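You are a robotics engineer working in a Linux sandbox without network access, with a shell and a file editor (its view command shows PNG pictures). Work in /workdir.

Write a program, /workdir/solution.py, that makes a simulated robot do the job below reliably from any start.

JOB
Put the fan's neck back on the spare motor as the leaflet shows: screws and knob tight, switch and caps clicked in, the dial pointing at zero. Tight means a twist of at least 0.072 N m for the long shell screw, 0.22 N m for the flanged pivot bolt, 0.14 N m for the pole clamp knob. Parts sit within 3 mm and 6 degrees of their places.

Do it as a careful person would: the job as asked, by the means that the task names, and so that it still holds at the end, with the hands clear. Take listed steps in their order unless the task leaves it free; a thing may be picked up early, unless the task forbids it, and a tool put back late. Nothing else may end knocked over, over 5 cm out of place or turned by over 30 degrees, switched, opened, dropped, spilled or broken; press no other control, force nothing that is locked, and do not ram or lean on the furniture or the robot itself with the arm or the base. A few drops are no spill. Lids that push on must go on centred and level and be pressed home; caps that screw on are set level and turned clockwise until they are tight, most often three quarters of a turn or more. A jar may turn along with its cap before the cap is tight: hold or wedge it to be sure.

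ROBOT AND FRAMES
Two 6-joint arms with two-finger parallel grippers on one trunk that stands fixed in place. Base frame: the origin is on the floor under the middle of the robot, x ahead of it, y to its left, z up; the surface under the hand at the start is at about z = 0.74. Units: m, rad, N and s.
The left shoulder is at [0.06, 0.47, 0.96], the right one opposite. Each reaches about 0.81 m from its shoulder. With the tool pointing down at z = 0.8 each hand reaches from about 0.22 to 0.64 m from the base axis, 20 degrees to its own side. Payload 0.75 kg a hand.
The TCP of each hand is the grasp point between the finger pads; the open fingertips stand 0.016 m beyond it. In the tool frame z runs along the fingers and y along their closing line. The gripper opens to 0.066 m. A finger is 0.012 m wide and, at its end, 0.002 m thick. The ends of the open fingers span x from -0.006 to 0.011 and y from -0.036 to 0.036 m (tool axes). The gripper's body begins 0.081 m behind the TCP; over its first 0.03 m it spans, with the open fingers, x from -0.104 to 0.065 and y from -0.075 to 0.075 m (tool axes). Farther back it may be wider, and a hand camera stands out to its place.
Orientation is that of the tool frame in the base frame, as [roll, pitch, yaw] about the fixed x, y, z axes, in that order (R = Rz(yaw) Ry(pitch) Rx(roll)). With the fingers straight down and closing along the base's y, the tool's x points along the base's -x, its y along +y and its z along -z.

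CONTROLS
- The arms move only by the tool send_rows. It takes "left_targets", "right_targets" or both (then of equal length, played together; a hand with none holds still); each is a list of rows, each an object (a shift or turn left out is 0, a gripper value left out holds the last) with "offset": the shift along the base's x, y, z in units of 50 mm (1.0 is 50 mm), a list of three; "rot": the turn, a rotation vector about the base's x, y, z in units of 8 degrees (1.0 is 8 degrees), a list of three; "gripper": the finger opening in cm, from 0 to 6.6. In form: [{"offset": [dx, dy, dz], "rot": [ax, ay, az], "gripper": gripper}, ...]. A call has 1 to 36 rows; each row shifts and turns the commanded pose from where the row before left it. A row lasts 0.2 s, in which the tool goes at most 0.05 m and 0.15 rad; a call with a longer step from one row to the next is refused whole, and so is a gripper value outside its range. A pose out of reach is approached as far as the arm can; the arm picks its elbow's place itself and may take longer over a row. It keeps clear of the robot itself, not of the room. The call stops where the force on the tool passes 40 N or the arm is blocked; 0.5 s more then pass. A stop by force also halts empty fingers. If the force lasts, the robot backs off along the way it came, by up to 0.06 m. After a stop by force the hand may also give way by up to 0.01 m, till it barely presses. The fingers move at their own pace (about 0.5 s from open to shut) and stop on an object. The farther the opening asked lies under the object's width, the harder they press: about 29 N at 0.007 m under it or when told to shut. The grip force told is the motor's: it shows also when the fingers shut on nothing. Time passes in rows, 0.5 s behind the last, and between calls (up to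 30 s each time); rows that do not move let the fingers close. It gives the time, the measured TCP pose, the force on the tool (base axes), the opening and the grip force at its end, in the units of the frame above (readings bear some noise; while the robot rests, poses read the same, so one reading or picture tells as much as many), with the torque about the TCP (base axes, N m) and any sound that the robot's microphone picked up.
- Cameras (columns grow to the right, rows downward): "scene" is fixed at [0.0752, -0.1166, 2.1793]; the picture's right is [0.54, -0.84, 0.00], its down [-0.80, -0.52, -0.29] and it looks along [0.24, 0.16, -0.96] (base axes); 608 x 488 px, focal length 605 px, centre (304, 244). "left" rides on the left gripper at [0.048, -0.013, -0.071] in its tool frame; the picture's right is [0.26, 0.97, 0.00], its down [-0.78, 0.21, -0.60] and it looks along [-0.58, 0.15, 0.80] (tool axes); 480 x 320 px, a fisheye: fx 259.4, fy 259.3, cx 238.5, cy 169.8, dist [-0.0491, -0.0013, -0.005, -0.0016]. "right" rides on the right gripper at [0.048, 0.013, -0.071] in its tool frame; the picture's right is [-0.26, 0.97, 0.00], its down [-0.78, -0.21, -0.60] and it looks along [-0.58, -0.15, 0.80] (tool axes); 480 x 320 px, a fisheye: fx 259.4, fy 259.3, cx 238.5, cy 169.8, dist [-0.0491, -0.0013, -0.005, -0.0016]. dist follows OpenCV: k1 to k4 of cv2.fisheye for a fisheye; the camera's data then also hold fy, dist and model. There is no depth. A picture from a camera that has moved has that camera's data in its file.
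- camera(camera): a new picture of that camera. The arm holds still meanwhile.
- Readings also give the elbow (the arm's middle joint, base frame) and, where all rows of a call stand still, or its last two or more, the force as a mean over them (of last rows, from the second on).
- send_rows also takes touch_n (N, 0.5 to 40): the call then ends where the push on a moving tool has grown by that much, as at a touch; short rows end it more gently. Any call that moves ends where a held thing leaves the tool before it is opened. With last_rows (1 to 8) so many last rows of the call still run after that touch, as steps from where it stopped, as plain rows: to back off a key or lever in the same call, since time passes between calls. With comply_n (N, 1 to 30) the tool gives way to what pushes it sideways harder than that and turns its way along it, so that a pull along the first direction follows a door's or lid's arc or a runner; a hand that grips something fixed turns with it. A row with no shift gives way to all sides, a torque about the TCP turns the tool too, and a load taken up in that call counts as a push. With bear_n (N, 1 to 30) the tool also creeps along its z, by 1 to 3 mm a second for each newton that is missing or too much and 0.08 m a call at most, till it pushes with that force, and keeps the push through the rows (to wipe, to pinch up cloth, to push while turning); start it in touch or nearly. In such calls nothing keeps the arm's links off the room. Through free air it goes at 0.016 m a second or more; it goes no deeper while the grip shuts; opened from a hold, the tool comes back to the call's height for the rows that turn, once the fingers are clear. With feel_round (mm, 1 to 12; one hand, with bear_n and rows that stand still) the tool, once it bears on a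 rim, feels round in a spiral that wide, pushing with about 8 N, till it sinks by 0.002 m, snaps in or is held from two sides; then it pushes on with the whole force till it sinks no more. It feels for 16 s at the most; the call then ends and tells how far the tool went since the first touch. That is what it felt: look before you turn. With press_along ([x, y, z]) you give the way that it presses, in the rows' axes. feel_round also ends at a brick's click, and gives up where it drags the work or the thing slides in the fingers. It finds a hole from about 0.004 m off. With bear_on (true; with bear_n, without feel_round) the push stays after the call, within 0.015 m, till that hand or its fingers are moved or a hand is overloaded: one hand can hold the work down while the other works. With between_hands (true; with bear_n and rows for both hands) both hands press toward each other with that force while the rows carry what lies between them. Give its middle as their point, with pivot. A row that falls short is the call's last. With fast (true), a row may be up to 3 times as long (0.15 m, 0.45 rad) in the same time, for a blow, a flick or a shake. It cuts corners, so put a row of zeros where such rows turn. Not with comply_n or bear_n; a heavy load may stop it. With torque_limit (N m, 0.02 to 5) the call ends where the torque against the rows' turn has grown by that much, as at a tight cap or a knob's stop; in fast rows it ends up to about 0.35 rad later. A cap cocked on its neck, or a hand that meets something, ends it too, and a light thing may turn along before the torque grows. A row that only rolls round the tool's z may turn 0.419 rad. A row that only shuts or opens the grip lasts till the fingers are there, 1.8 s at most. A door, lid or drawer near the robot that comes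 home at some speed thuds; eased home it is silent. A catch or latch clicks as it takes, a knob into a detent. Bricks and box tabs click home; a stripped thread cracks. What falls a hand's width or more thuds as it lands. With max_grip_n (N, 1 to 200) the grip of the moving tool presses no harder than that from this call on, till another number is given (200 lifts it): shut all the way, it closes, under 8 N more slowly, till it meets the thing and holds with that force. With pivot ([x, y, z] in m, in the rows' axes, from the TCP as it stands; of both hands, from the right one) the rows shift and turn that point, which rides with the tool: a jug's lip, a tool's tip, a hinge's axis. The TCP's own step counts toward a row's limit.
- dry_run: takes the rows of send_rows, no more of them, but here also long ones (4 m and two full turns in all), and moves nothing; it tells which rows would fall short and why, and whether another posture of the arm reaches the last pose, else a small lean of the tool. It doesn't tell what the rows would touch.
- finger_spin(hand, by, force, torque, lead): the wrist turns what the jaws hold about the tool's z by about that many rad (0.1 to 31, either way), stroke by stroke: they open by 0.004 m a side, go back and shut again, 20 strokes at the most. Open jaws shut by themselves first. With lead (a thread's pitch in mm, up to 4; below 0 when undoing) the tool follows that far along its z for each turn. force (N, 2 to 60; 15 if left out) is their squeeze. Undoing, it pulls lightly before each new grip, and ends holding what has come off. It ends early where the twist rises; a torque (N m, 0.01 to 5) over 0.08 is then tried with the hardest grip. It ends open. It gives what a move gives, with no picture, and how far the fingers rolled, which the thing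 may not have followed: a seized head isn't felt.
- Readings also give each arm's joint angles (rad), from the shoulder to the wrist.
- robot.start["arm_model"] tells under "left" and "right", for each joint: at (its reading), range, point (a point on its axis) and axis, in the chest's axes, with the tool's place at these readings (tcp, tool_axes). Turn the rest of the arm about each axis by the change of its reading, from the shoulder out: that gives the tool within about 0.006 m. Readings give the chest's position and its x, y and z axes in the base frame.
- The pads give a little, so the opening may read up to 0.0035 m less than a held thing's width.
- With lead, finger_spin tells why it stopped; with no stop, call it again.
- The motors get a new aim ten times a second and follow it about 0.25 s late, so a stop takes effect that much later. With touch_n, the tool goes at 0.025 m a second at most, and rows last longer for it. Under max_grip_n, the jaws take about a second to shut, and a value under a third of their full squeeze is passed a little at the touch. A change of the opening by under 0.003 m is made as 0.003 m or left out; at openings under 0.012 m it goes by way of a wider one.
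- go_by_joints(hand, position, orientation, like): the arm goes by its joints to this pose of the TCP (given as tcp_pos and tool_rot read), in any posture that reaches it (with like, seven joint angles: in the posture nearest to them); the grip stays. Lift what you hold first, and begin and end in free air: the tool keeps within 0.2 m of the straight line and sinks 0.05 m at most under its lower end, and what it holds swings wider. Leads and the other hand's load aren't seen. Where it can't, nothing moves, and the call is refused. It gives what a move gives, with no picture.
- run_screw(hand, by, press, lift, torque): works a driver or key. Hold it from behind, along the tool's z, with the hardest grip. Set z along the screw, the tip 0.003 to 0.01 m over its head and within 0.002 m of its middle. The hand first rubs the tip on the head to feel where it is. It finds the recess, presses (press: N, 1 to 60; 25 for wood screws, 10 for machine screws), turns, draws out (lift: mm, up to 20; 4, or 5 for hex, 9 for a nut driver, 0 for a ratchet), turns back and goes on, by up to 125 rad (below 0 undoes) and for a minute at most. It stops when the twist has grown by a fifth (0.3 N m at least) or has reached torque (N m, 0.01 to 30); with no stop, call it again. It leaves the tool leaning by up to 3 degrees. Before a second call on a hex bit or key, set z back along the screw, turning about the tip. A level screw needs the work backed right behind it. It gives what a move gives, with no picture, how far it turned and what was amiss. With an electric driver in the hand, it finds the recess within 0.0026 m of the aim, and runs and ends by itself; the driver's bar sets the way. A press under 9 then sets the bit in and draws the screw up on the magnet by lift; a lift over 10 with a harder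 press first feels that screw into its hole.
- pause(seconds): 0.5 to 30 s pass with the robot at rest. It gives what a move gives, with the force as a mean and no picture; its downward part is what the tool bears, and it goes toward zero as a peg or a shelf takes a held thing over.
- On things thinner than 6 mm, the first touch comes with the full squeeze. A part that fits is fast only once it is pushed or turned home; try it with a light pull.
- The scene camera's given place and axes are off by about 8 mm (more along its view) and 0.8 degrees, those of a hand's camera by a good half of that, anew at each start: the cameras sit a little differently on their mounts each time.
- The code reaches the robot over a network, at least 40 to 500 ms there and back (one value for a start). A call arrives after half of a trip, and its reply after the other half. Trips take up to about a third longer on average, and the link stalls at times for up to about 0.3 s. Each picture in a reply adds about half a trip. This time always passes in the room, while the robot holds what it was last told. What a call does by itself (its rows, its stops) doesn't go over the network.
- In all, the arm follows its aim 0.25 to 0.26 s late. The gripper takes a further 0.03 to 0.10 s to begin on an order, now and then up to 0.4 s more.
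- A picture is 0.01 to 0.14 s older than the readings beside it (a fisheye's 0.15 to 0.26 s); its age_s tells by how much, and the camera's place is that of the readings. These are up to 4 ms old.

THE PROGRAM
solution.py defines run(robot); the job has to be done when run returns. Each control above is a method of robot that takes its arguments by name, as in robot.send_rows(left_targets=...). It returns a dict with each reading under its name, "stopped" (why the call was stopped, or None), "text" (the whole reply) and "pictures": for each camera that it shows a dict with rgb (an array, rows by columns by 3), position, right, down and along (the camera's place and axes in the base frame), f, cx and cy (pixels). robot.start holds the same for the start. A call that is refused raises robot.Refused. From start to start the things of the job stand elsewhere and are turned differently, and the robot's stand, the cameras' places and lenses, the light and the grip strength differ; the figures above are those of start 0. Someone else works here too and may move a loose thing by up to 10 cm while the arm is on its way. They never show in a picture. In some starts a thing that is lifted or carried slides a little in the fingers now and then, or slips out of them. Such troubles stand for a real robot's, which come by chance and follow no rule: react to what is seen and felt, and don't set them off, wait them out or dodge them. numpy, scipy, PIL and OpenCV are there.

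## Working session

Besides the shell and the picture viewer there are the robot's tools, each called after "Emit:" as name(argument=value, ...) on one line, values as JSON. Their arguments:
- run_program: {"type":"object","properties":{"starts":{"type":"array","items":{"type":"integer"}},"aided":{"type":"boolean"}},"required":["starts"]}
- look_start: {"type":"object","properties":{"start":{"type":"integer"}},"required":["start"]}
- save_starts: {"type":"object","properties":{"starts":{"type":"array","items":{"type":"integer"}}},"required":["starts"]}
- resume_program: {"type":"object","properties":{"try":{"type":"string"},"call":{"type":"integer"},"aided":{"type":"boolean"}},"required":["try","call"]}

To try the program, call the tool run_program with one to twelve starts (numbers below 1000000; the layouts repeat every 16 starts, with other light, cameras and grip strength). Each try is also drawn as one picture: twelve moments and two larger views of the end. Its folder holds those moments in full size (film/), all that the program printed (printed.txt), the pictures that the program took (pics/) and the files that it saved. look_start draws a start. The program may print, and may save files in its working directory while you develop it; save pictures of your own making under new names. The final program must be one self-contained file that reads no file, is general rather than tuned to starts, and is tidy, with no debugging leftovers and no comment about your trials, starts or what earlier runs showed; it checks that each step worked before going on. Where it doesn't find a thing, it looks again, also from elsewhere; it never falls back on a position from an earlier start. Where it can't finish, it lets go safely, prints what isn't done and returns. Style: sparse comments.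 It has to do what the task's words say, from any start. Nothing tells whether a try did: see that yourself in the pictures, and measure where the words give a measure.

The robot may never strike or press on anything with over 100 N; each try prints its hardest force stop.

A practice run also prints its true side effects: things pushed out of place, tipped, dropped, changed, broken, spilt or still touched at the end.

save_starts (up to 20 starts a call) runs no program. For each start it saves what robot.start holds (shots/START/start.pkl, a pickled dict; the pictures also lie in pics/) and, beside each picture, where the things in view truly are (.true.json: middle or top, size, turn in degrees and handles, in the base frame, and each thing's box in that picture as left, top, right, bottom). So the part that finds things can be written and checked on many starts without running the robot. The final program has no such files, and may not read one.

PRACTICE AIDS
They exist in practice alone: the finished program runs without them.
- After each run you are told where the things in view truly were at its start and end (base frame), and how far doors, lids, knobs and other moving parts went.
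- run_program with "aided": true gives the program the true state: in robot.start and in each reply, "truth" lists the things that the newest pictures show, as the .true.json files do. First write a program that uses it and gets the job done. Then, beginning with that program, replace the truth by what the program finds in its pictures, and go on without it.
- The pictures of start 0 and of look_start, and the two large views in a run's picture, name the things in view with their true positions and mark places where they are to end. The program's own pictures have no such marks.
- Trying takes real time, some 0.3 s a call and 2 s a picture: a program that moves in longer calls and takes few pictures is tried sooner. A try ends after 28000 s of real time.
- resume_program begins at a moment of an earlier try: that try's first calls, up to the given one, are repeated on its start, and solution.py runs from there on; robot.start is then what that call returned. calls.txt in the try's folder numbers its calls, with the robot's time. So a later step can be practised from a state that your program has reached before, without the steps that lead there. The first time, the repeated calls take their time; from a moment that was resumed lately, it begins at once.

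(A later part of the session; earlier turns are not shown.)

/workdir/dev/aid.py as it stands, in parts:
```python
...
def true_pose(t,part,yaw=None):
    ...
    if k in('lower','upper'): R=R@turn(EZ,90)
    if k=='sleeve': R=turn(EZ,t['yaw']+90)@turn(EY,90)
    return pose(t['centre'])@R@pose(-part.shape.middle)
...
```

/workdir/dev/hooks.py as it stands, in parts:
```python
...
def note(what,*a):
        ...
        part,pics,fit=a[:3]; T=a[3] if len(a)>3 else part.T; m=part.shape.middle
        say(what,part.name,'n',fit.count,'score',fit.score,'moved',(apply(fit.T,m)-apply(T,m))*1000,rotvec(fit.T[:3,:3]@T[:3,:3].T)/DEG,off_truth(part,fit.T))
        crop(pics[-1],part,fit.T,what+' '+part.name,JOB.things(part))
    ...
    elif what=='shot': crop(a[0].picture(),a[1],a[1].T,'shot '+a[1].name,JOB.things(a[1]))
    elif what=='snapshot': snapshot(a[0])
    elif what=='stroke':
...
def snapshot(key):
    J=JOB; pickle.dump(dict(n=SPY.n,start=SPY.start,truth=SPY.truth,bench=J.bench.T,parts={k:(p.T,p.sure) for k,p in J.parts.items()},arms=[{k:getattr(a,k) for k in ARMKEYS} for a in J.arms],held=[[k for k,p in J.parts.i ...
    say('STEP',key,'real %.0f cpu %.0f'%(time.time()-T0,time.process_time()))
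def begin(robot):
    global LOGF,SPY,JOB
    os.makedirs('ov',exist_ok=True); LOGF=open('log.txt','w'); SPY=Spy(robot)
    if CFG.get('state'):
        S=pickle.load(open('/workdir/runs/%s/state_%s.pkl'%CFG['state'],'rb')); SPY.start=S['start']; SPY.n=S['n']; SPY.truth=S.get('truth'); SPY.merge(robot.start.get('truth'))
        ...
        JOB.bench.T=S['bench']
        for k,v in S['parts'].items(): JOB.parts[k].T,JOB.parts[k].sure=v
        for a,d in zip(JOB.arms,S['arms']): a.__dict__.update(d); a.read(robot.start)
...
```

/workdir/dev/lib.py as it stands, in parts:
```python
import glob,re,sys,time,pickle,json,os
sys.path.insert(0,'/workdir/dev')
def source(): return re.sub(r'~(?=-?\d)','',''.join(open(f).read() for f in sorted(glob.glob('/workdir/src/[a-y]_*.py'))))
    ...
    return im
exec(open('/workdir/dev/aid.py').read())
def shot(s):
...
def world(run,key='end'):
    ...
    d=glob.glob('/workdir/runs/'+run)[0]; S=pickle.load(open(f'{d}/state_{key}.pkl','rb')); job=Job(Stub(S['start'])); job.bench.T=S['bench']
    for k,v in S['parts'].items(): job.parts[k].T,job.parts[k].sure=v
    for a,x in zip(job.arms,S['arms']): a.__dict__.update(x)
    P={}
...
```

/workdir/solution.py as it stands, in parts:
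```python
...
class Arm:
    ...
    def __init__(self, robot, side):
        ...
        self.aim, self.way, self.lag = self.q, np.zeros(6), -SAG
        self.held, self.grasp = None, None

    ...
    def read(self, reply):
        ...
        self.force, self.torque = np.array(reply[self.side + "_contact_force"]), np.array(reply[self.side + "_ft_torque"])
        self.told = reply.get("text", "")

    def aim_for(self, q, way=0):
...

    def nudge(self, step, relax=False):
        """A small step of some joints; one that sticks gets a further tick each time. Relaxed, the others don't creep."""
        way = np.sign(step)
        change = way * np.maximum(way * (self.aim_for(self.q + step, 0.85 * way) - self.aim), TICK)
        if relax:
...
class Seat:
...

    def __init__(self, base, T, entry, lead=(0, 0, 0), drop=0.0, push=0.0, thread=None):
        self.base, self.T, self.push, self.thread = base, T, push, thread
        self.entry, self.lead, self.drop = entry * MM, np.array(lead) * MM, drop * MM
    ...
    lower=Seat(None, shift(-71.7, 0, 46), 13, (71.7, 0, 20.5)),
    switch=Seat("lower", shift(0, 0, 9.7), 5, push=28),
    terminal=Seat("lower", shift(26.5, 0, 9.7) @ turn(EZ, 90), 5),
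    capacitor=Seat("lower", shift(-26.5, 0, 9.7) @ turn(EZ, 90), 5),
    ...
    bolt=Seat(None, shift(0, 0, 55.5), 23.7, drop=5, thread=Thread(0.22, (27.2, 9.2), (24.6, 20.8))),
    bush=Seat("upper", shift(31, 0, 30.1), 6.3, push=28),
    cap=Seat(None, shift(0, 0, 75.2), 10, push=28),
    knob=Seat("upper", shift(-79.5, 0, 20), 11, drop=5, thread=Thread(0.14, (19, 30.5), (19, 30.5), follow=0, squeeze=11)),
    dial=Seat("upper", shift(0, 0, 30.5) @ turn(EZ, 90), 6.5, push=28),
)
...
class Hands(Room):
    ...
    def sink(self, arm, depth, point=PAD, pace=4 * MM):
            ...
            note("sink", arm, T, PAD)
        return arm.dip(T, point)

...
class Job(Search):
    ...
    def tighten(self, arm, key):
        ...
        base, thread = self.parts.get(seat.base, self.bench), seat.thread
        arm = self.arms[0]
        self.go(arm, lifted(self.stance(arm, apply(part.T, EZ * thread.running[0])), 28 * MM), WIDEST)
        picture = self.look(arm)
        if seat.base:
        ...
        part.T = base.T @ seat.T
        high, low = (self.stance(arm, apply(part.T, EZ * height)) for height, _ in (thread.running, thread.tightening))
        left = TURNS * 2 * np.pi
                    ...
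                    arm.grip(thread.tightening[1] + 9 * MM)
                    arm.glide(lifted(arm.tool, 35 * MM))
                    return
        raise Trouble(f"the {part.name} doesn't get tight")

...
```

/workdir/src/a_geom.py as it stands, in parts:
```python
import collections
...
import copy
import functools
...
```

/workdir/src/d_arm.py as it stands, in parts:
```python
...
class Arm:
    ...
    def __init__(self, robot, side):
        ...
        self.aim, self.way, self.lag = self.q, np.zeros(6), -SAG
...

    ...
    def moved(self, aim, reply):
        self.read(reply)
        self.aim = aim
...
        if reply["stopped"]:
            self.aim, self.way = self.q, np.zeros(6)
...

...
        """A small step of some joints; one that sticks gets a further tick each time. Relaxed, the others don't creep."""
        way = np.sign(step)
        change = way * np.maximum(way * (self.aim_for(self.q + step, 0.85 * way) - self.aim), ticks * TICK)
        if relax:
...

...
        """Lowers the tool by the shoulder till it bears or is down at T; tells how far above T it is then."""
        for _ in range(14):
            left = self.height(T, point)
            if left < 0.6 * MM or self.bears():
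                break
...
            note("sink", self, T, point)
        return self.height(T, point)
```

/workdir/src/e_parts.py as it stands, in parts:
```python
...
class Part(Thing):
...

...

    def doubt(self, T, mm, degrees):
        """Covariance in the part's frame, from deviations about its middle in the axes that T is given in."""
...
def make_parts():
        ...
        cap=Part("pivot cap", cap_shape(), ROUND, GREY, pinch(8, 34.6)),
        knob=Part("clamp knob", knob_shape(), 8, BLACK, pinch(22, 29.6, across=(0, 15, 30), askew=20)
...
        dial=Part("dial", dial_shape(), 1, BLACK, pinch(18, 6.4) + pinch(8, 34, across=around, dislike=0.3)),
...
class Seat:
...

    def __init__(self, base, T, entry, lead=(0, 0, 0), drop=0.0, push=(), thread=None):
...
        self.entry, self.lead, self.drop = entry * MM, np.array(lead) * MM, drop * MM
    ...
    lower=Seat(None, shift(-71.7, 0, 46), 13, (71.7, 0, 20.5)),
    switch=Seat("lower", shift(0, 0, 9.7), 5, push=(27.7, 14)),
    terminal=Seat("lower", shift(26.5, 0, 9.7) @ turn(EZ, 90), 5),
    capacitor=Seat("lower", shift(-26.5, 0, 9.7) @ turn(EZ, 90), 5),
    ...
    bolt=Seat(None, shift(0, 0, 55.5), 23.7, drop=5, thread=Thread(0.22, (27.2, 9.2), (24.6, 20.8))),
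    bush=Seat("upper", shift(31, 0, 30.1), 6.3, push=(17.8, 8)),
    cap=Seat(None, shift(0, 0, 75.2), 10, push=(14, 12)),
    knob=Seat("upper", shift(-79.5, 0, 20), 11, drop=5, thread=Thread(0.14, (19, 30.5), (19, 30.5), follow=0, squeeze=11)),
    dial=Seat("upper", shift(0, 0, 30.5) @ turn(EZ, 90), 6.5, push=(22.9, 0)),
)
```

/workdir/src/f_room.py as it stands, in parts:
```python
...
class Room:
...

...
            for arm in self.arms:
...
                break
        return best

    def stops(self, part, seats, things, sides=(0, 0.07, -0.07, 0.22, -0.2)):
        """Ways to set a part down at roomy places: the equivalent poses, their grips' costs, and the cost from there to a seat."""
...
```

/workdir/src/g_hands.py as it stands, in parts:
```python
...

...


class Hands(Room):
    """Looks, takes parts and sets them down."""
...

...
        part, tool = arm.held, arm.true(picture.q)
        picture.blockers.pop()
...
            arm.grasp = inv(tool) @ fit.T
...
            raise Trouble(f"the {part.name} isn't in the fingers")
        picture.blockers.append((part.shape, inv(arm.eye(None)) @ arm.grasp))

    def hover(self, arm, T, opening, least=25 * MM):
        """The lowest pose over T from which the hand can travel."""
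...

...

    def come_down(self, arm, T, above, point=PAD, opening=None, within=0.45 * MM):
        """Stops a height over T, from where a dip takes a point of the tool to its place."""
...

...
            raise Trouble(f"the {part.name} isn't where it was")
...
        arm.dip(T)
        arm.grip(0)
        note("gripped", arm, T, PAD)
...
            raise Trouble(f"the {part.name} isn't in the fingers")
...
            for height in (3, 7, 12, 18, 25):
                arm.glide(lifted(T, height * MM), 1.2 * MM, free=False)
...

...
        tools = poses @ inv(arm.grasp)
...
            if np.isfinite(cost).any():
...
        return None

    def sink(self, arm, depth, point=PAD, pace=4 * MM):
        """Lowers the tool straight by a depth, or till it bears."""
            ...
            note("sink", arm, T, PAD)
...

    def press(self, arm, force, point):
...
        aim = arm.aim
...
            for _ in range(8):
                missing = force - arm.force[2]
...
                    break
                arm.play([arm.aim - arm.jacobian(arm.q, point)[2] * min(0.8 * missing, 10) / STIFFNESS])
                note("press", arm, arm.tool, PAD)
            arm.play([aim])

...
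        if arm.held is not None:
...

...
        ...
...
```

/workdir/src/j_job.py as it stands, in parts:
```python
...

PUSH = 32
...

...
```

```bash
cd /workdir/dev; export OMP_NUM_THREADS=1 OPENBLAS_NUM_THREADS=1
cat > /tmp/e.py <<'EOF'
import sys; sys.path.insert(0,'/workdir/dev')
from ed import *
put('f','snatch','''
    def snatch(self, part, things, rounds=9):
        """The cheapest way found to take a part, be it askew, which will do for moving it to a better place."""
        pads, best = (part.T @ part.turns)[:, None] @ part.grips @ pose(PAD), Take(np.inf)
        upright = np.argwhere((pads[..., 2, 2] < -0.4) & (np.abs(pads[..., 2, 1]) < 0.14 + np.abs(pads[..., 2, 1]).min(0)))
        for tries in range(rounds if len(upright) else 0):
            turns, grips = self.random.choice(upright, 5000 * (1 + tries)).T
            skews, slopes, rises = self.random.uniform(-1, 1, (3, len(grips))) ** (1 if tries else 3)
            skews, slopes, chosen = skews * part.askews[grips] * DEG, slopes * 30 * DEG, pads[turns, grips]
            headings, aslant = np.arctan2(chosen[:, 1, 1], chosen[:, 0, 1]), np.arccos(np.cos(skews) * np.cos(slopes))
            tools = spun(2, headings + skews) @ spun(1, slopes) @ spun(2, -headings) @ chosen
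            tools[:, :3, 3] = chosen[:, :3, 3] + np.abs(rises * slopes * part.widths[grips] / 4)[:, None] * EZ
            tools, openings = tools @ pose(-PAD), (part.widths[grips] + 14 * MM * np.sin(aslant)) / np.cos(aslant) + 7 * MM
            openings = np.minimum(openings, WIDEST)
            for arm in self.arms:
                cost = self.effort(arm, tools, openings, [*things, (part.shape, part.T)], 32) + part.dislikes[grips] + (skews / 0.45) ** 2
                if cost.min() < best.cost:
                    best = Take(cost.min(), arm, *(values[cost.argmin()] for values in (grips, tools, openings)))
            if best.cost < 3 + 1.5 * tries:
                break
        return best
''')
sub('e','pinch(22, 29.6, across=(0, 15, 30), askew=20), (52, 90, 0, 180, 148), (52, 82)),','''pinch(22, 29.6, across=(0, 15, 30), askew=20)
                  + pinch(18.5, 29.6, across=(0, 22), dislike=1), (52, 90, 0, 180, 148), (52, 86)),''')
sub('d','''        self.told = reply.get("text", "")
''','')
sub('d','''        self.aim = aim
        if reply["stopped"]:''','''        self.aim = aim
        self.clicked |= any(line.startswith("heard") and ("snap" in line or "click" in line) for line in reply["text"].splitlines())
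        if reply["stopped"]:''')
sub('d','self.held, self.grasp = None, None','self.held, self.grasp, self.clicked = None, None, False')
sub('d','def nudge(self, step, relax=False):','def nudge(self, step, relax=False, ticks=1):')
sub('d','- self.aim), TICK)','- self.aim), ticks * TICK)')
put('d','dip','''
    def dip(self, T, point=PAD, ticks=1):
        """Lowers the tool by the shoulder till it bears or is down at T; tells how far above T it is then."""
        for _ in range(14):
            left = self.height(T, point)
            if left < 0.6 * MM or self.bears():
                break
            self.nudge(np.eye(6)[1] * min(left, 3 * MM) / -self.jacobian(self.q, point)[2, 1], ticks=ticks)
            note("sink", self, T, point)
        return self.height(T, point)
''')
put('g','check_grasp','''
    def check_grasp(self, arm, picture, *guesses):
        """Measures how the held part sits in the fingers, in which it may have slid."""
        part, tool = arm.held, arm.true(picture.q)
        picture.blockers.pop()
        fit = Fit(part.shape, tool @ arm.grasp, part.doubt(arm.grasp, (0.7, 0.3, 0.7), (1.5, 2.5, 1.5)), [picture], self.things(), (2, 1))
        slid = max((Fit(part.shape, tool @ grasp, part.doubt(grasp, (2.5, 0.5, 2.5), (4, 10, 4)), [picture], self.things(), (3, 2, 1))
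                    for grasp in (arm.grasp, *guesses)), key=lambda fit: fit.score * (fit.count > 15))
        note("grasp", part, [picture], slid if slid.score > 1.2 * fit.score + 0.04 else fit, tool @ arm.grasp, fit.score, slid.score)
        fit = slid if slid.score > 1.2 * fit.score + 0.04 else fit
        if fit.count > 15 and fit.score > 0.2:
            arm.grasp = inv(tool) @ fit.T
        elif arm.width < EMPTY:
            raise Trouble(f"the {part.name} isn't in the fingers")
        picture.blockers.append((part.shape, inv(arm.eye(None)) @ arm.grasp))
''')
sub('g','class Hands(Room):','EMPTY = 1.5 * MM\n\n\nclass Hands(Room):')
put('g','roomiest','''
    def roomiest(self, arm, T, least, most, things, enough=2 * MM):
        """The widest opening for which the fingers have room."""
        openings = np.minimum(np.linspace(most, least, 7), WIDEST)
        return openings[self.clearance(arm, np.tile(arm.joints(T), (7, 1)), openings, things, enough=enough).round(4).argmax()]
''')
put('g','take','''
    def take(self, part, take):
        arm, before, width = take.arm, part.T, part.widths[take.grip]
        above = self.hover(arm, take.tool, take.opening, 30 * MM)
        self.go(arm, above, self.roomiest(arm, above, take.opening, WIDEST, self.things(), 15 * MM))
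        if self.refine(part, [self.look(arm)], (1.5, 1.5, 0.5), (0.7, 0.7, 3)).score < 0.19:
            raise Trouble(f"the {part.name} isn't where it was")
        T = part.T @ inv(before) @ take.tool
        if part.fold > 4 or not arm.allows(arm.joints(T)):
            T = pose(apply(T, PAD) - apply(take.tool, PAD)) @ take.tool
        opening = self.roomiest(arm, T, take.opening - 2 * MM, take.opening + 9 * MM, self.things(part))
        self.come_down(arm, T, 5 * MM, opening=opening, within=0.7 * MM)
        arm.dip(T)
        arm.grip(0)
        note("gripped", arm, T, PAD)
        if arm.width < 0.5 * width - 4 * MM or arm.width > take.opening:
            raise Trouble(f"the {part.name} isn't in the fingers")
        lying = inv(arm.tool) @ part.T
        aligned = pose((apply(lying @ self.nearest(part, take, before), PAD) - PAD) * [1, 0, 1]) @ inv(self.nearest(part, take, before))
        arm.held, arm.grasp = part, aligned
        if self.distance(apply(part.T, part.points), [(self.bench.shape, self.bench.T)]).min() < -3 * MM:
            for height in (3, 7, 12, 18, 25):
                arm.glide(lifted(T, height * MM), 1.2 * MM, free=False)
        arm.glide(self.hover(arm, T, width, 30 * MM), 10 * MM, rest=1)
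        self.check_grasp(arm, self.look(arm), lying)
''')
sub('g','''        lying = inv(arm.tool) @ part.T
        aligned = pose((apply(lying @ self.nearest(part, take, before), PAD) - PAD) * [1, 0, 1]) @ inv(self.nearest(part, take, before))
        arm.held, arm.grasp = part, aligned
''','''        lying = inv(arm.tool) @ part.T
        grip = max(part.turns @ part.grips[take.grip], key=lambda grip: np.trace(lying @ grip))
        arm.held, arm.grasp = part, pose((apply(lying @ grip, PAD) - PAD) * [1, 0, 1]) @ inv(grip)
''')
put('g','placing','''
    def placing(self, arm, poses, costs=0):
        """The handiest of some poses for the held part, or None."""
        tools = poses @ inv(arm.grasp)
        for rise in (1, 4):
            cost = self.effort(arm, lifted(tools, rise * MM), arm.width + 4 * MM, self.things(), 35) + costs
            if np.isfinite(cost).any():
                return poses[(cost + 0.05 * np.abs(arm.joints(tools)[:, 5] - arm.q[5])).argmin()]
        return None
''')
sub('g','return arm.dip(T, point)','return arm.dip(T, point, 2)')
put('g','press','''
    def press(self, arm, force, point):
        """Bears straight down through a point of the tool till a click or a force, then eases off."""
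        aim = arm.aim
        with contextlib.suppress(Trouble):
            for _ in range(8):
                missing = force - arm.force[2]
                if missing < 1.5 or arm.clicked:
                    break
                arm.play([arm.aim - arm.jacobian(arm.q, point)[2] * min(0.8 * missing, 10) / STIFFNESS])
                note("press", arm, arm.tool, PAD)
            arm.play([aim])
''')
sub('a','import copy','import contextlib\nimport copy')
put('g','let_go','''
    def withdraw(self, arm):
        """Opens the jaws a little, lifts them clear and opens them as far as there is room."""
        T = arm.tool
        arm.grip(self.roomiest(arm, T, arm.width + 6 * MM, arm.width + 14 * MM, self.things()))
        if arm.held is not None:
            arm.held.T, arm.held = T @ arm.grasp, None
        above = self.hover(arm, T, WIDEST, 25 * MM)
        arm.glide(above, 8 * MM)
        arm.grip(self.roomiest(arm, above, arm.width, WIDEST, self.things(), 10 * MM))
''')
put('g','set_down','''
    def set_down(self, arm, stops):
        """Sets the held part down at the best of the stops, and makes sure of how it lies."""
        part, (poses, _, remaining) = arm.held, stops
        goal = self.placing(arm, np.concatenate(poses), np.repeat(np.minimum(remaining, 30), part.fold))
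        if goal is None:
            goal = poses[0, 0]
            T = pose(goal[:3, 3] - arm.tool[:3, 3]) @ arm.tool
            T = lifted(T, TABLE - min(apply(T @ arm.grasp, part.points)[:, 2].min(), apply(T, HAND[:, :3])[:, 2].min() - 3 * MM))
        else:
            T = goal @ inv(arm.grasp)
        self.go(arm, self.hover(arm, T, arm.width))
        self.come_down(arm, T, 5 * MM, within=3 * MM)
        arm.dip(lifted(T, -1 * MM), ticks=2)
        self.withdraw(arm)
        part.T = part.settled(part.T, TABLE)
        if self.refine(part, [self.look(arm)], (2, 2, 0.1), (0.1, 0.1, 5)).score < 0.25:
            raise Trouble(f"the {part.name} doesn't lie as it was set down")
''')
sub('e','    def doubt(','''    def settled(self, T, floor):
        """The pose in which it comes to rest when let go at T."""
        rest = self.resting(T)
        T = max(T @ self.turns, key=lambda T: T[2, :3] @ rest[2, :3])
        R = T @ inv(rest)
        rest = turn(EZ, heading([R[0, 0] + R[1, 1], R[1, 0] - R[0, 1]])) @ rest
        return pose([*(apply(T, self.shape.middle) - apply(rest, self.shape.middle))[:2], floor]) @ rest

    def doubt(''')
put('j','survey','')
put('j','insert','''
    def seat_of(self, key):
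        seat = SEATS[key]
        return self.parts.get(seat.base, self.bench).T @ seat.T

    def insert(self, arm, key, goal):
        """Sets the held part into its seat, feeling round for it where it doesn't go in; tells whether it did."""
        part, seat = arm.held, SEATS[key]
        spin = inv(self.seat_of(key)) @ lifted(goal, -seat.drop)
        self.go(arm, self.hover(arm, goal @ inv(arm.grasp), arm.width, seat.entry - seat.drop + 18 * MM))
        arm.clicked = False
        for aside in PECKS:
            picture = self.look(arm)
            self.check_grasp(arm, picture)
            if seat.base:
                self.refine(self.parts[seat.base], [picture], (0.4, 0.4, 0.2), 0.3, (1,))
            T, lead = pose(aside) @ self.seat_of(key) @ spin @ inv(arm.grasp), apply(arm.grasp, seat.lead)
            if not np.isfinite(self.effort(arm, lifted(T, seat.drop + 5 * MM)[None], arm.width, self.things(), 40)[0]):
                break
            self.come_down(arm, lifted(T, seat.entry), 4 * MM, lead)
            note("picture", arm)
            arm.dip(lifted(T, seat.entry - 2.5 * MM), lead, 2)
            self.sink(arm, arm.height(T, lead) - (seat.drop or -1.5 * MM), lead)
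            note("inserted", arm, T, lead)
            entered = arm.height(T, lead) < max(seat.entry - 3 * MM, 2.3 * MM)
            if seat.push:
                self.press(arm, PUSH, lead)
                note("inserted", arm, T, lead)
            if arm.clicked or entered:
                self.withdraw(arm)
                part.T = self.seat_of(key) @ spin
                return True
            arm.glide(lifted(T, seat.entry + 6 * MM))
        arm.glide(self.hover(arm, arm.tool, arm.width, 10 * MM))
        return False

    def press_home(self, key):
        """Presses on a part's top with the fingertips; tells whether it clicked."""
        height, opening = SEATS[key].push
        arm, T = self.stance(apply(self.seat_of(key), EZ * height))
        self.go(arm, self.hover(arm, T, opening), opening)
        self.come_down(arm, T, 8 * MM, TIP, within=1 * MM)
        arm.clicked = False
        self.sink(arm, 10 * MM, TIP)
        self.press(arm, PUSH, TIP)
        note("inserted", arm, T, TIP)
        self.withdraw(arm)
        return arm.clicked

    def seated(self, arm, key):
        """Looks whether a part sits in its place; if not, its pose is what the picture shows."""
        part, seat, picture = self.parts[key], SEATS[key], self.look(arm)
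        T = lifted(part.T, seat.drop * bool(seat.thread))
        home, astray = (Fit(part.shape, T, part.doubt(T, *doubt), [picture], self.things(part), (3, 2, 1))
                        for doubt in (((0.6, 0.6, 0.6 + 2 * bool(seat.thread)), 1), (3, 6)))
        note("refine", part, [picture], home)
        note("refine", part, [picture], astray)
        good = home.score > max(0.15, 0.75 * astray.score)
        part.T = home.T if good else astray.T
        return good
''')
put('j','stance','''
    def stance(self, point):
        """The arm and the pose with which the fingertips reach a point most upright."""
        for lean in range(30):
            for arm in sorted(self.arms, key=lambda arm: norm(point - arm.shoulder)):
                T = pose(point) @ turn(EZ, heading(point - arm.shoulder)) @ turn(EY, -lean) @ DOWN @ pose(-TIP)
                if arm.stretch(arm.joints(lifted(T, 30 * MM))) < REACH - 2 * MM:
                    return arm, T
        raise Trouble("that lies out of reach")
''')
sub('j','''        arm = self.arms[0]
        self.go(arm, lifted(self.stance(arm, apply(part.T, EZ * thread.running[0])), 28 * MM), WIDEST)
''','''        arm, T = self.stance(apply(self.seat_of(key), EZ * thread.running[0]))
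        self.go(arm, lifted(T, 28 * MM), WIDEST)
''')
sub('j','(self.stance(arm, apply(part.T, EZ * height)) for height, _ in','(pose(apply(part.T, EZ * height) - apply(T, TIP)) @ T for height, _ in')
put('j','fit_part','''
    def seats(self, key):
        return lifted(self.seat_of(key), SEATS[key].drop) @ self.parts[key].turns

    def advance(self, key):
        """Moves a part one leg toward its seat; tells whether it is in there now."""
        part, seat = self.parts[key], SEATS[key]
        take, stops = self.route(part, self.seats(key))
        note("route", part, take, stops)
        if not np.isfinite(take.cost):
            return self.make_room(key)
        self.take(part, take)
        goal = None if stops else self.placing(take.arm, self.seats(key))
        if goal is None or not self.insert(take.arm, key, goal):
            self.set_down(take.arm, stops or self.stops(part, self.seats(key), self.things()))
            return False
        clicked = take.arm.clicked
        part.fitted = clicked or self.seated(take.arm, key) and (not seat.push or self.press_home(key))
        return part.fitted

    def move_aside(self, key, obstacles=()):
        part = self.parts[key]
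        take = self.snatch(part, self.things(part))
        note("route", part, take, True)
        if not np.isfinite(take.cost):
            return self.make_room(key)
        things = [*self.things(), *obstacles]
        self.take(part, take)
        poses, there, _ = self.stops(part, part.T[None], things, (0.3, 0.38, -0.25))
        self.set_down(take.arm, (poses, there, 3 * (poses[:, 0, 2, 2] != part.stays[0][2, 2])))
        return True

    def make_room(self, key):
        """Moves the loose part aside that lies nearest to one which can't be taken."""
        part = self.parts[key]
        gaps = {k: self.distance(apply(part.T, part.points), [(p.shape, p.T)]).min() for k, p in self.parts.items()
                if p is not part and p.T is not None and not p.fitted and k not in SCREW_HOLES}
        for other in sorted(gaps, key=gaps.get):
            if gaps[other] < FAR and np.isfinite(self.snatch(self.parts[other], self.things(self.parts[other])).cost):
                self.persist(other, self.move_aside)
                return False
        raise Trouble(f"there is no way to take the {part.name}")

    def clear_cradle(self):
        """Moves the parts aside that the shells would come to stand over."""
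        lower = self.seat_of("lower")
        shells = [(self.parts["lower"].shape, lower), (self.parts["upper"].shape, lower @ SEATS["upper"].T)]
        fixed = self.things(*self.parts.values())
        for key, part in self.parts.items():
            if part.T is None or part.fitted or key in ("lower", *SCREW_HOLES):
                continue
            if self.distance(apply(part.T, part.points), shells, 0.13).min() < 0.12:
                later = self.snatch(part, fixed + shells[:1 + (SEATS[key].base != "lower")], 4)
                if later.cost > self.snatch(part, fixed, 4).cost + 2:
                    self.persist(key, functools.partial(self.move_aside, obstacles=shells))

    def recover(self, key):
        """Frees the hands after a mishap, and finds the part again."""
        part, arm = self.parts[key], self.busy
        if arm.held is not None:
            arm.grip(0)
            if arm.width > EMPTY:
                arm.glide(self.hover(arm, arm.tool, arm.width, 10 * MM))
                self.check_grasp(arm, self.look(arm))
                return self.set_down(arm, self.stops(part, self.seats(key), self.things()))
        self.withdraw(arm)
        if not part.fitted:
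            self.regain(part)

    def persist(self, key, step):
        """Repeats a step till it tells that it is done, recovering from mishaps between."""
        mishaps, troubled = [], False
        for _ in range(12):
            try:
                if troubled:
                    self.recover(key)
                troubled = False
                if step(key):
                    return
            except (Trouble, self.robot.Refused) as trouble:
                note("TROUBLE", trouble)
                mishaps.append(trouble)
                troubled = True
                if len(mishaps) > 4:
                    break
        raise Trouble(mishaps[-1] if mishaps else f"the {self.parts[key].name} doesn't go into its place")

    def fit_part(self, key):
        if key == "lower":
            self.clear_cradle()
        self.persist(key, self.advance)
        if SEATS[key].thread:
            self.persist(key, self.tighten)
''')
sub('j','''                    arm.glide(lifted(arm.tool, 35 * MM))
                    return
''','''                    self.withdraw(arm)
                    return True
''')
sub('j','PECKS =','PUSH = 32\nPECKS =')
sub('e','drop=0.0, push=0.0, thread=None):','drop=0.0, push=(), thread=None):')
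sub('e','self.base, self.T, self.push, self.thread = base, T, push, thread','self.base, self.T, self.push, self.thread = base, T, [v * MM for v in push], thread')
sub('e','5, push=28),\n    terminal','5, push=(27.7, 14)),\n    terminal')
sub('e','6.3, push=28)','6.3, push=(17.8, 8))')
sub('e','10, push=28)','10, push=(14, 12))')
sub('e','6.5, push=28)','6.5, push=(22.9, 0))')
EOF
python /tmp/e.py; python -c "from lib import *"
(python t3.py 5 6 7  > /tmp/a.txt 2>&1 &  python t3.py 8 10 11 12 > /tmp/b.txt 2>&1; wait); cat /tmp/a.txt /tmp/b.txt
```

```text
5 EARLY bolt 2.7 inf 2.6 L21[s2+2]*/7 swit:R8/8L45/45(5) 79.7s
6 swit:L45/45(4) capa:L23[s3+5]/23L0/0(2) bolt:L36[s5+2]*/12L41/30(4) knob:L32/34R15/23L22/30(7) 30.4s
7 swit:L7/8L45/45(5) bolt:L45*/45L4/4L41/30(12) knob:R53[s10+4]/9L22/30(4) 30.3s
8 swit:L0/0L45/45(5) slee:L45[s5+5]/42L0/0(3) bolt:R4/4L41/30(5) 29.7s
10 swit:R8[s8+2]/8R45/45(4) capa:R16[s7+1]/16L0/0(1) slee:R31[s9+4]*/28L0/0(3) 33.0s
11 swit:L30/60(5) bolt:L2*/0L41/30(6) knob:L53*/42R15/23L22/30(10) 24.5s
12 swit:L10[s6+1]/10L45/45(4) slee:!!!(99) knob:R38/15L30/23(5) 35.9s
```

```bash
cd /workdir/dev; export OMP_NUM_THREADS=1 OPENBLAS_NUM_THREADS=1
cat > /tmp/e.py <<'EOF'
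import sys; sys.path.insert(0,'/workdir/dev')
from ed import *
H='dev/hooks.py'
sub(H,"rotvec(fit.T[:3,:3]@T[:3,:3].T)/DEG,off_truth(part,fit.T))","rotvec(fit.T[:3,:3]@T[:3,:3].T)/DEG,off_truth(part,fit.T),*a[4:])")
sub(H,"    elif what=='snapshot'","""    elif what in('found','fingers','screw'): pass
    elif what=='route':
        part,take,stops=a; say(what,part.name,float(take.cost),*([take.arm.side,'via' if stops else 'direct','tilt %.0f slope %.0f w %.0f open %.0f'%(angle(take.tool[:3,2],-EZ),take.tool[2,1]/DEG,part.widths[take.grip]*1e3,take.opening*1e3)] if take.arm else []))
    elif what=='snapshot'""")
sub(H,"parts={k:(p.T,p.sure) for","leaflet=J.leaflet.T,busy=J.arms.index(J.busy or J.arms[0]),parts={k:(p.T,p.sure,p.fitted) for")
sub(H,"        for k,v in S['parts'].items(): JOB.parts[k].T,JOB.parts[k].sure=v","        JOB.leaflet.T,JOB.leaflet.sure,JOB.busy=S['leaflet'],True,JOB.arms[S['busy']]\n        for k,v in S['parts'].items(): JOB.parts[k].T,JOB.parts[k].sure,JOB.parts[k].fitted=v")
sub(H,"    global LOGF,SPY,JOB\n","    global LOGF,SPY,JOB\n    CFG.update(CFG.get('by',{}).get(int(os.getcwd().split('start')[-1].split('_')[0]),{}))\n")
sub('dev/lib.py',"job.parts[k].T,job.parts[k].sure=v\n","job.parts[k].T,job.parts[k].sure,job.parts[k].fitted=(*v,False)[:3]\n    job.leaflet.T=S.get('leaflet'); job.truth=S.get('truth')\n")
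sub('dev/aid.py',"    if k=='sleeve'","    if k=='dial': R=R@turn(EZ,180)\n    if k=='sleeve'")
EOF
python /tmp/e.py
cat > m_job.py <<'EOF'
def main(job):
    if not CFG.get('state'):
        job.survey()
        for k,p in job.parts.items(): say('seen',k,p.sure,'MISSING' if p.T is None else off_truth(p,p.T))
    if CFG.get('first'): exec(CFG['first'],globals(),dict(job=job))
    for key in CFG.get('steps',list(SEATS)):
        snapshot(key)
        try:
            if key in CFG.get('exp',()):
                if not job.parts[key].fitted: job.persist(key,job.advance)
                snapshot('turn_'+key); globals()['exp_'+key](job)
            else: job.fit_part(key)
        except Exception as e:
            say('FAILED',key,e if isinstance(e,Trouble) else traceback.format_exc()); print('FAILED',key,str(e)[:80])
            try: job.withdraw(job.busy)
            except Exception as e: say('no withdraw',e)
            if key in('lower','upper'): break
        if SPY.truth: say('RESULT',key,off_truth(job.parts[key],job.seat_of(key)))
def exp_bolt(job):
    part=job.parts['bolt']; S=job.seat_of('bolt'); arm,T=job.stance(apply(S,EZ*25.3*MM))
    job.go(arm,lifted(T,.03),WIDEST); job.look(arm); part.T=S
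    job.come_down(arm,lifted(T,.008),.004,TIP,.016,.0007); arm.dip(lifted(T,-.003),TIP); note('stroke',arm,part,T); note('shot',arm,part)
    z0=true_of(part)[0]['centre'][2]; h0=arm.height(T,TIP)
    for i in range(16):
        gap=h0+true_of(part)[0]['centre'][2]-z0
        job.wind_back(arm,lifted(T,gap+.0013),-2.7,.017,.0006); note('stroke',arm,part,T)
        free=job.wind(arm,5.4,torque_limit=0.08); note('stroke',arm,part,T)
        if not free: break
    for i in range(CFG.get('n',6)):
        head=i<1
        job.wind_back(arm,lifted(T,gap+.0013 if head else gap+.0005),CFG.get('roll',0)-.4,.017 if head else .0255,.0006)
        if not head:
            arm.settle(pose(apply(T,TIP)-apply(arm.tool,TIP))@arm.tool,TIP); arm.dip(lifted(T,-.005),TIP); note('stroke',arm,part,T); arm.nudge(np.zeros(6),relax=True)
        arm.grip(0); note('stroke',arm,part,T); say('grip',SPY.last[arm.side+'_finger_force']); note('shot',arm,part); tw=[]; yw=[]; w=[]
        for j in range(12):
            arm.play([arm.aim+np.eye(6)[5]*a for a in (0.03,0.06)]); tw.append(arm.torque[2]*100); yw.append(true_of(part)[0]['yaw']); w.append(arm.width*1e3)
        note('stroke',arm,part,T); say('  twist',*map(round,tw),'yaw',*map(round,yw),'w',round(min(w)),round(max(w)))
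    job.withdraw(arm); job.look(arm); note('shot',arm,part)
EOF
python mk.py m_job.py "dict(steps=['ring','lower','switch','sleeve','upper','bush','knob','dial'],by={s:dict(steps=['ring','lower','washer','bolt'],exp=['bolt']) for s in (52,63,49,57,61,53)})"; cd ..; python -c "import solution"
```

```text
(no output)
```

Emit:
run_program(starts=[52,63,49,51], aided=true)

```text
start 52: the program ran to its end; ended at 464 s after 312 calls; force stops 0; side effects: none; picture: runs/023_start52/film.png
truly, at the start (base frame, m): toothed tilt ring middle [0.348, -0.101, 0.744], turned -146.0 degrees; lower neck shell middle [0.429, 0.473, 0.757], turned 18.0 degrees; black capacitor middle [0.301, 0.246, 0.755], turned -19.0 degrees; orange terminal block middle [0.466, -0.066, 0.752], turned -158.0 degrees; black pole sleeve middle [0.284, 0.352, 0.756], turned -16.0 degrees; upper neck shell middle [0.46, 0.652, 0.758], turned 91.0 degrees; red fibre washer middle [0.329, -0.028, 0.742], turned -75.0 degrees; rotary speed switch middle [0.482, 0.164, 0.754], turned -4.0 degrees; flanged pivot bolt middle [0.313, 0.07, 0.747], turned -145.0 degrees; grey pivot cap middle [0.411, 0.038, 0.747], turned 62.0 degrees; pointer dial middle [0.399, 0.107, 0.751], turned -79.0 degrees; rubber cord bush middle [0.532, 0.242, 0.749], turned -175.0 degrees; pole clamp knob middle [0.507, 0.113, 0.753], turned -10.0 degrees; yellow cross screwdriver middle [0.519, -0.025, 0.848], turned 83.0 degrees
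truly, at the end (base frame, m): toothed tilt ring middle [0.511, 0.33, 0.802], turned -75.0 degrees; lower neck shell middle [0.429, 0.328, 0.803], turned -89.0 degrees; black capacitor middle [0.301, 0.246, 0.755], turned -19.0 degrees; orange terminal block middle [0.466, -0.066, 0.752], turned -158.0 degrees; black pole sleeve middle [0.284, 0.352, 0.756], turned -16.0 degrees; upper neck shell middle [0.46, 0.652, 0.758], turned 91.0 degrees; red fibre washer middle [0.509, 0.33, 0.818], turned -46.0 degrees; rotary speed switch middle [0.482, 0.164, 0.754], turned -4.0 degrees; long shell screw middle [0.555, 0.158, 0.766], turned -90.0 degrees; long shell screw middle [0.555, 0.13, 0.766], turned -90.0 degrees; flanged pivot bolt middle [0.51, 0.33, 0.811], turned 116.0 degrees; grey pivot cap middle [0.411, 0.038, 0.747], turned 62.0 degrees; pointer dial middle [0.399, 0.107, 0.751], turned -79.0 degrees; rubber cord bush middle [0.532, 0.242, 0.749], turned -175.0 degrees; pole clamp knob middle [0.507, 0.113, 0.753], turned -10.0 degrees; black guard pin middle [0.392, -0.61, 0.876], turned -90.0 degrees
FAILED bolt the left arm was stopped

start 63: the program ran to its end; ended at 789 s after 578 calls; force stops 2, the hardest at 41 N; side effects: none; picture: runs/023_start63/film.png
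truly, at the start (base frame, m): toothed tilt ring middle [0.386, -0.28, 0.744], turned -112.0 degrees; lower neck shell middle [0.445, 0.368, 0.757], turned -53.0 degrees; black capacitor middle [0.381, 0.058, 0.755], turned 163.0 degrees; orange terminal block middle [0.383, -0.027, 0.752], turned 95.0 degrees; black pole sleeve middle [0.26, 0.284, 0.756], turned -175.0 degrees; upper neck shell middle [0.329, 0.558, 0.758], turned 104.0 degrees; red fibre washer middle [0.307, -0.085, 0.742], turned -62.0 degrees; rotary speed switch middle [0.451, 0.046, 0.754], turned -146.0 degrees; long shell screw middle [0.505, 0.008, 0.766], turned -90.0 degrees; long shell screw middle [0.505, -0.02, 0.766], turned -90.0 degrees; flanged pivot bolt middle [0.542, -0.093, 0.747], turned 16.0 degrees; grey pivot cap middle [0.367, -0.108, 0.747], turned 79.0 degrees; pointer dial middle [0.428, -0.107, 0.751], turned -122.0 degrees; rubber cord bush middle [0.29, 0.116, 0.749], turned -1.0 degrees; yellow cross screwdriver middle [0.469, -0.175, 0.848], turned 83.0 degrees; new propeller middle [0.318, -0.566, 0.757], turned -40.0 degrees
truly, at the end (base frame, m): toothed tilt ring middle [0.46, 0.181, 0.802], turned -24.0 degrees; lower neck shell middle [0.38, 0.18, 0.803], turned -90.0 degrees; black capacitor middle [0.381, 0.058, 0.755], turned 163.0 degrees; orange terminal block middle [0.383, -0.027, 0.752], turned 95.0 degrees; black pole sleeve middle [0.26, 0.284, 0.756], turned -175.0 degrees; upper neck shell middle [0.329, 0.558, 0.758], turned 104.0 degrees; red fibre washer middle [0.46, 0.18, 0.818], turned -30.0 degrees; rotary speed switch middle [0.451, 0.046, 0.754], turned -146.0 degrees; long shell screw middle [0.505, 0.008, 0.766], turned -90.0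 degrees; long shell screw middle [0.505, -0.02, 0.766], turned -90.0 degrees; flanged pivot bolt middle [0.46, 0.18, 0.815], turned 49.0 degrees; grey pivot cap middle [0.367, -0.108, 0.747], turned 79.0 degrees; pointer dial middle [0.428, -0.107, 0.751], turned -122.0 degrees; rubber cord bush middle [0.29, 0.116, 0.749], turned -1.0 degrees; pole clamp knob middle [0.531, -0.16, 0.753], turned 46.0 degrees; new propeller middle [0.318, -0.566, 0.757], turned -40.0 degrees

start 49: the program ran to its end; ended at 1032 s after 563 calls; force stops 1, the hardest at 40 N; side effects: none; picture: runs/023_start49/film.png
truly, at the start (base frame, m): toothed tilt ring middle [0.448, -0.105, 0.744], turned -165.0 degrees; lower neck shell middle [0.401, 0.296, 0.757], turned -85.0 degrees; black capacitor middle [0.558, 0.041, 0.755], turned 132.0 degrees; orange terminal block middle [0.471, 0.212, 0.752], turned 23.0 degrees; black pole sleeve middle [0.307, 0.102, 0.756], turned -17.0 degrees; upper neck shell middle [0.347, 0.461, 0.758], turned 145.0 degrees; red fibre washer middle [0.292, -0.098, 0.742], turned -89.0 degrees; rotary speed switch middle [0.479, -0.04, 0.771], turned -48.0 degrees; flanged pivot bolt middle [0.35, -0.188, 0.747], turned -29.0 degrees; grey pivot cap middle [0.451, -0.181, 0.747], turned 91.0 degrees; pointer dial middle [0.366, -0.121, 0.751], turned -176.0 degrees; rubber cord bush middle [0.457, 0.024, 0.749], turned -122.0 degrees; pole clamp knob middle [0.592, -0.212, 0.753], turned -6.0 degrees; yellow cross screwdriver middle [0.519, -0.225, 0.848], turned 83.0 degrees
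truly, at the end (base frame, m): toothed tilt ring middle [0.51, 0.131, 0.802], turned -90.0 degrees; lower neck shell middle [0.429, 0.13, 0.803], turned -90.0 degrees; black capacitor middle [0.558, 0.041, 0.755], turned 132.0 degrees; orange terminal block middle [0.471, 0.212, 0.752], turned 23.0 degrees; black pole sleeve middle [0.307, 0.102, 0.756], turned -17.0 degrees; upper neck shell middle [0.347, 0.461, 0.758], turned 145.0 degrees; red fibre washer middle [0.51, 0.131, 0.818], turned -64.0 degrees; rotary speed switch middle [0.479, -0.04, 0.771], turned -48.0 degrees; long shell screw middle [0.555, -0.042, 0.766], turned -90.0 degrees; long shell screw middle [0.555, -0.07, 0.766], turned -90.0 degrees; flanged pivot bolt middle [0.51, 0.13, 0.811], turned -38.0 degrees; grey pivot cap middle [0.451, -0.181, 0.747], turned 91.0 degrees; pointer dial middle [0.366, -0.121, 0.751], turned -176.0 degrees; rubber cord bush middle [0.457, 0.024, 0.749], turned -122.0 degrees; pole clamp knob middle [0.592, -0.212, 0.753], turned -6.0 degrees; new propeller middle [0.368, -0.616, 0.757], turned -40.0 degrees
FAILED washer 'NoneType' object is not subscriptable
FAILED bolt the left arm was stopped

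start 51: the program ran to its end; ended at 183 s after 74 calls; force stops 0; side effects: none; picture: runs/023_start51/film.png
truly, at the start (base frame, m): toothed tilt ring middle [0.46, -0.199, 0.744], turned -86.0 degrees; lower neck shell middle [0.344, 0.428, 0.757], turned 116.0 degrees; black capacitor middle [0.279, 0.221, 0.755], turned -24.0 degrees; orange terminal block middle [0.409, 0.213, 0.752], turned -40.0 degrees; black pole sleeve middle [0.391, 0.043, 0.756], turned -176.0 degrees; upper neck shell middle [0.313, 0.626, 0.758], turned 71.0 degrees; red fibre washer middle [0.23, 0.034, 0.742], turned -117.0 degrees; rotary speed switch middle [0.426, 0.125, 0.754], turned 141.0 degrees; long shell screw middle [0.505, 0.108, 0.766], turned -90.0 degrees; long shell screw middle [0.505, 0.08, 0.766], turned -90.0 degrees; flanged pivot bolt middle [0.525, -0.015, 0.747], turned -140.0 degrees; grey pivot cap middle [0.384, -0.057, 0.747], turned -66.0 degrees; pointer dial middle [0.46, 0.033, 0.751], turned -77.0 degrees; rubber cord bush middle [0.297, 0.071, 0.749], turned 103.0 degrees; pole clamp knob middle [0.587, 0.036, 0.753], turned -15.0 degrees; yellow cross screwdriver middle [0.469, -0.075, 0.848], turned 83.0 degrees
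truly, at the end (base frame, m): toothed tilt ring middle [0.46, -0.199, 0.744], turned -86.0 degrees; lower neck shell middle [0.344, 0.428, 0.757], turned 116.0 degrees; black capacitor middle [0.279, 0.221, 0.755], turned -24.0 degrees; orange terminal block middle [0.409, 0.213, 0.752], turned -40.0 degrees; black pole sleeve middle [0.391, 0.043, 0.756], turned -176.0 degrees; upper neck shell middle [0.313, 0.626, 0.758], turned 71.0 degrees; red fibre washer middle [0.23, 0.034, 0.742], turned -117.0 degrees; rotary speed switch middle [0.426, 0.125, 0.754], turned 141.0 degrees; long shell screw middle [0.505, 0.108, 0.766], turned -90.0 degrees; long shell screw middle [0.505, 0.08, 0.766], turned -90.0 degrees; flanged pivot bolt middle [0.525, -0.015, 0.747], turned -140.0 degrees; grey pivot cap middle [0.384, -0.057, 0.747], turned -66.0 degrees; pointer dial middle [0.46, 0.033, 0.751], turned -77.0 degrees; pole clamp knob middle [0.587, 0.036, 0.753], turned -15.0 degrees; black guard pin middle [0.341, -0.66, 0.876], turned -90.0 degrees; new propeller middle [0.318, -0.466, 0.757], turned -40.0 degrees
           ~~~~~~~~~~~~^^
Refused: row 1 steps farther than a row can; nothing moved
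```

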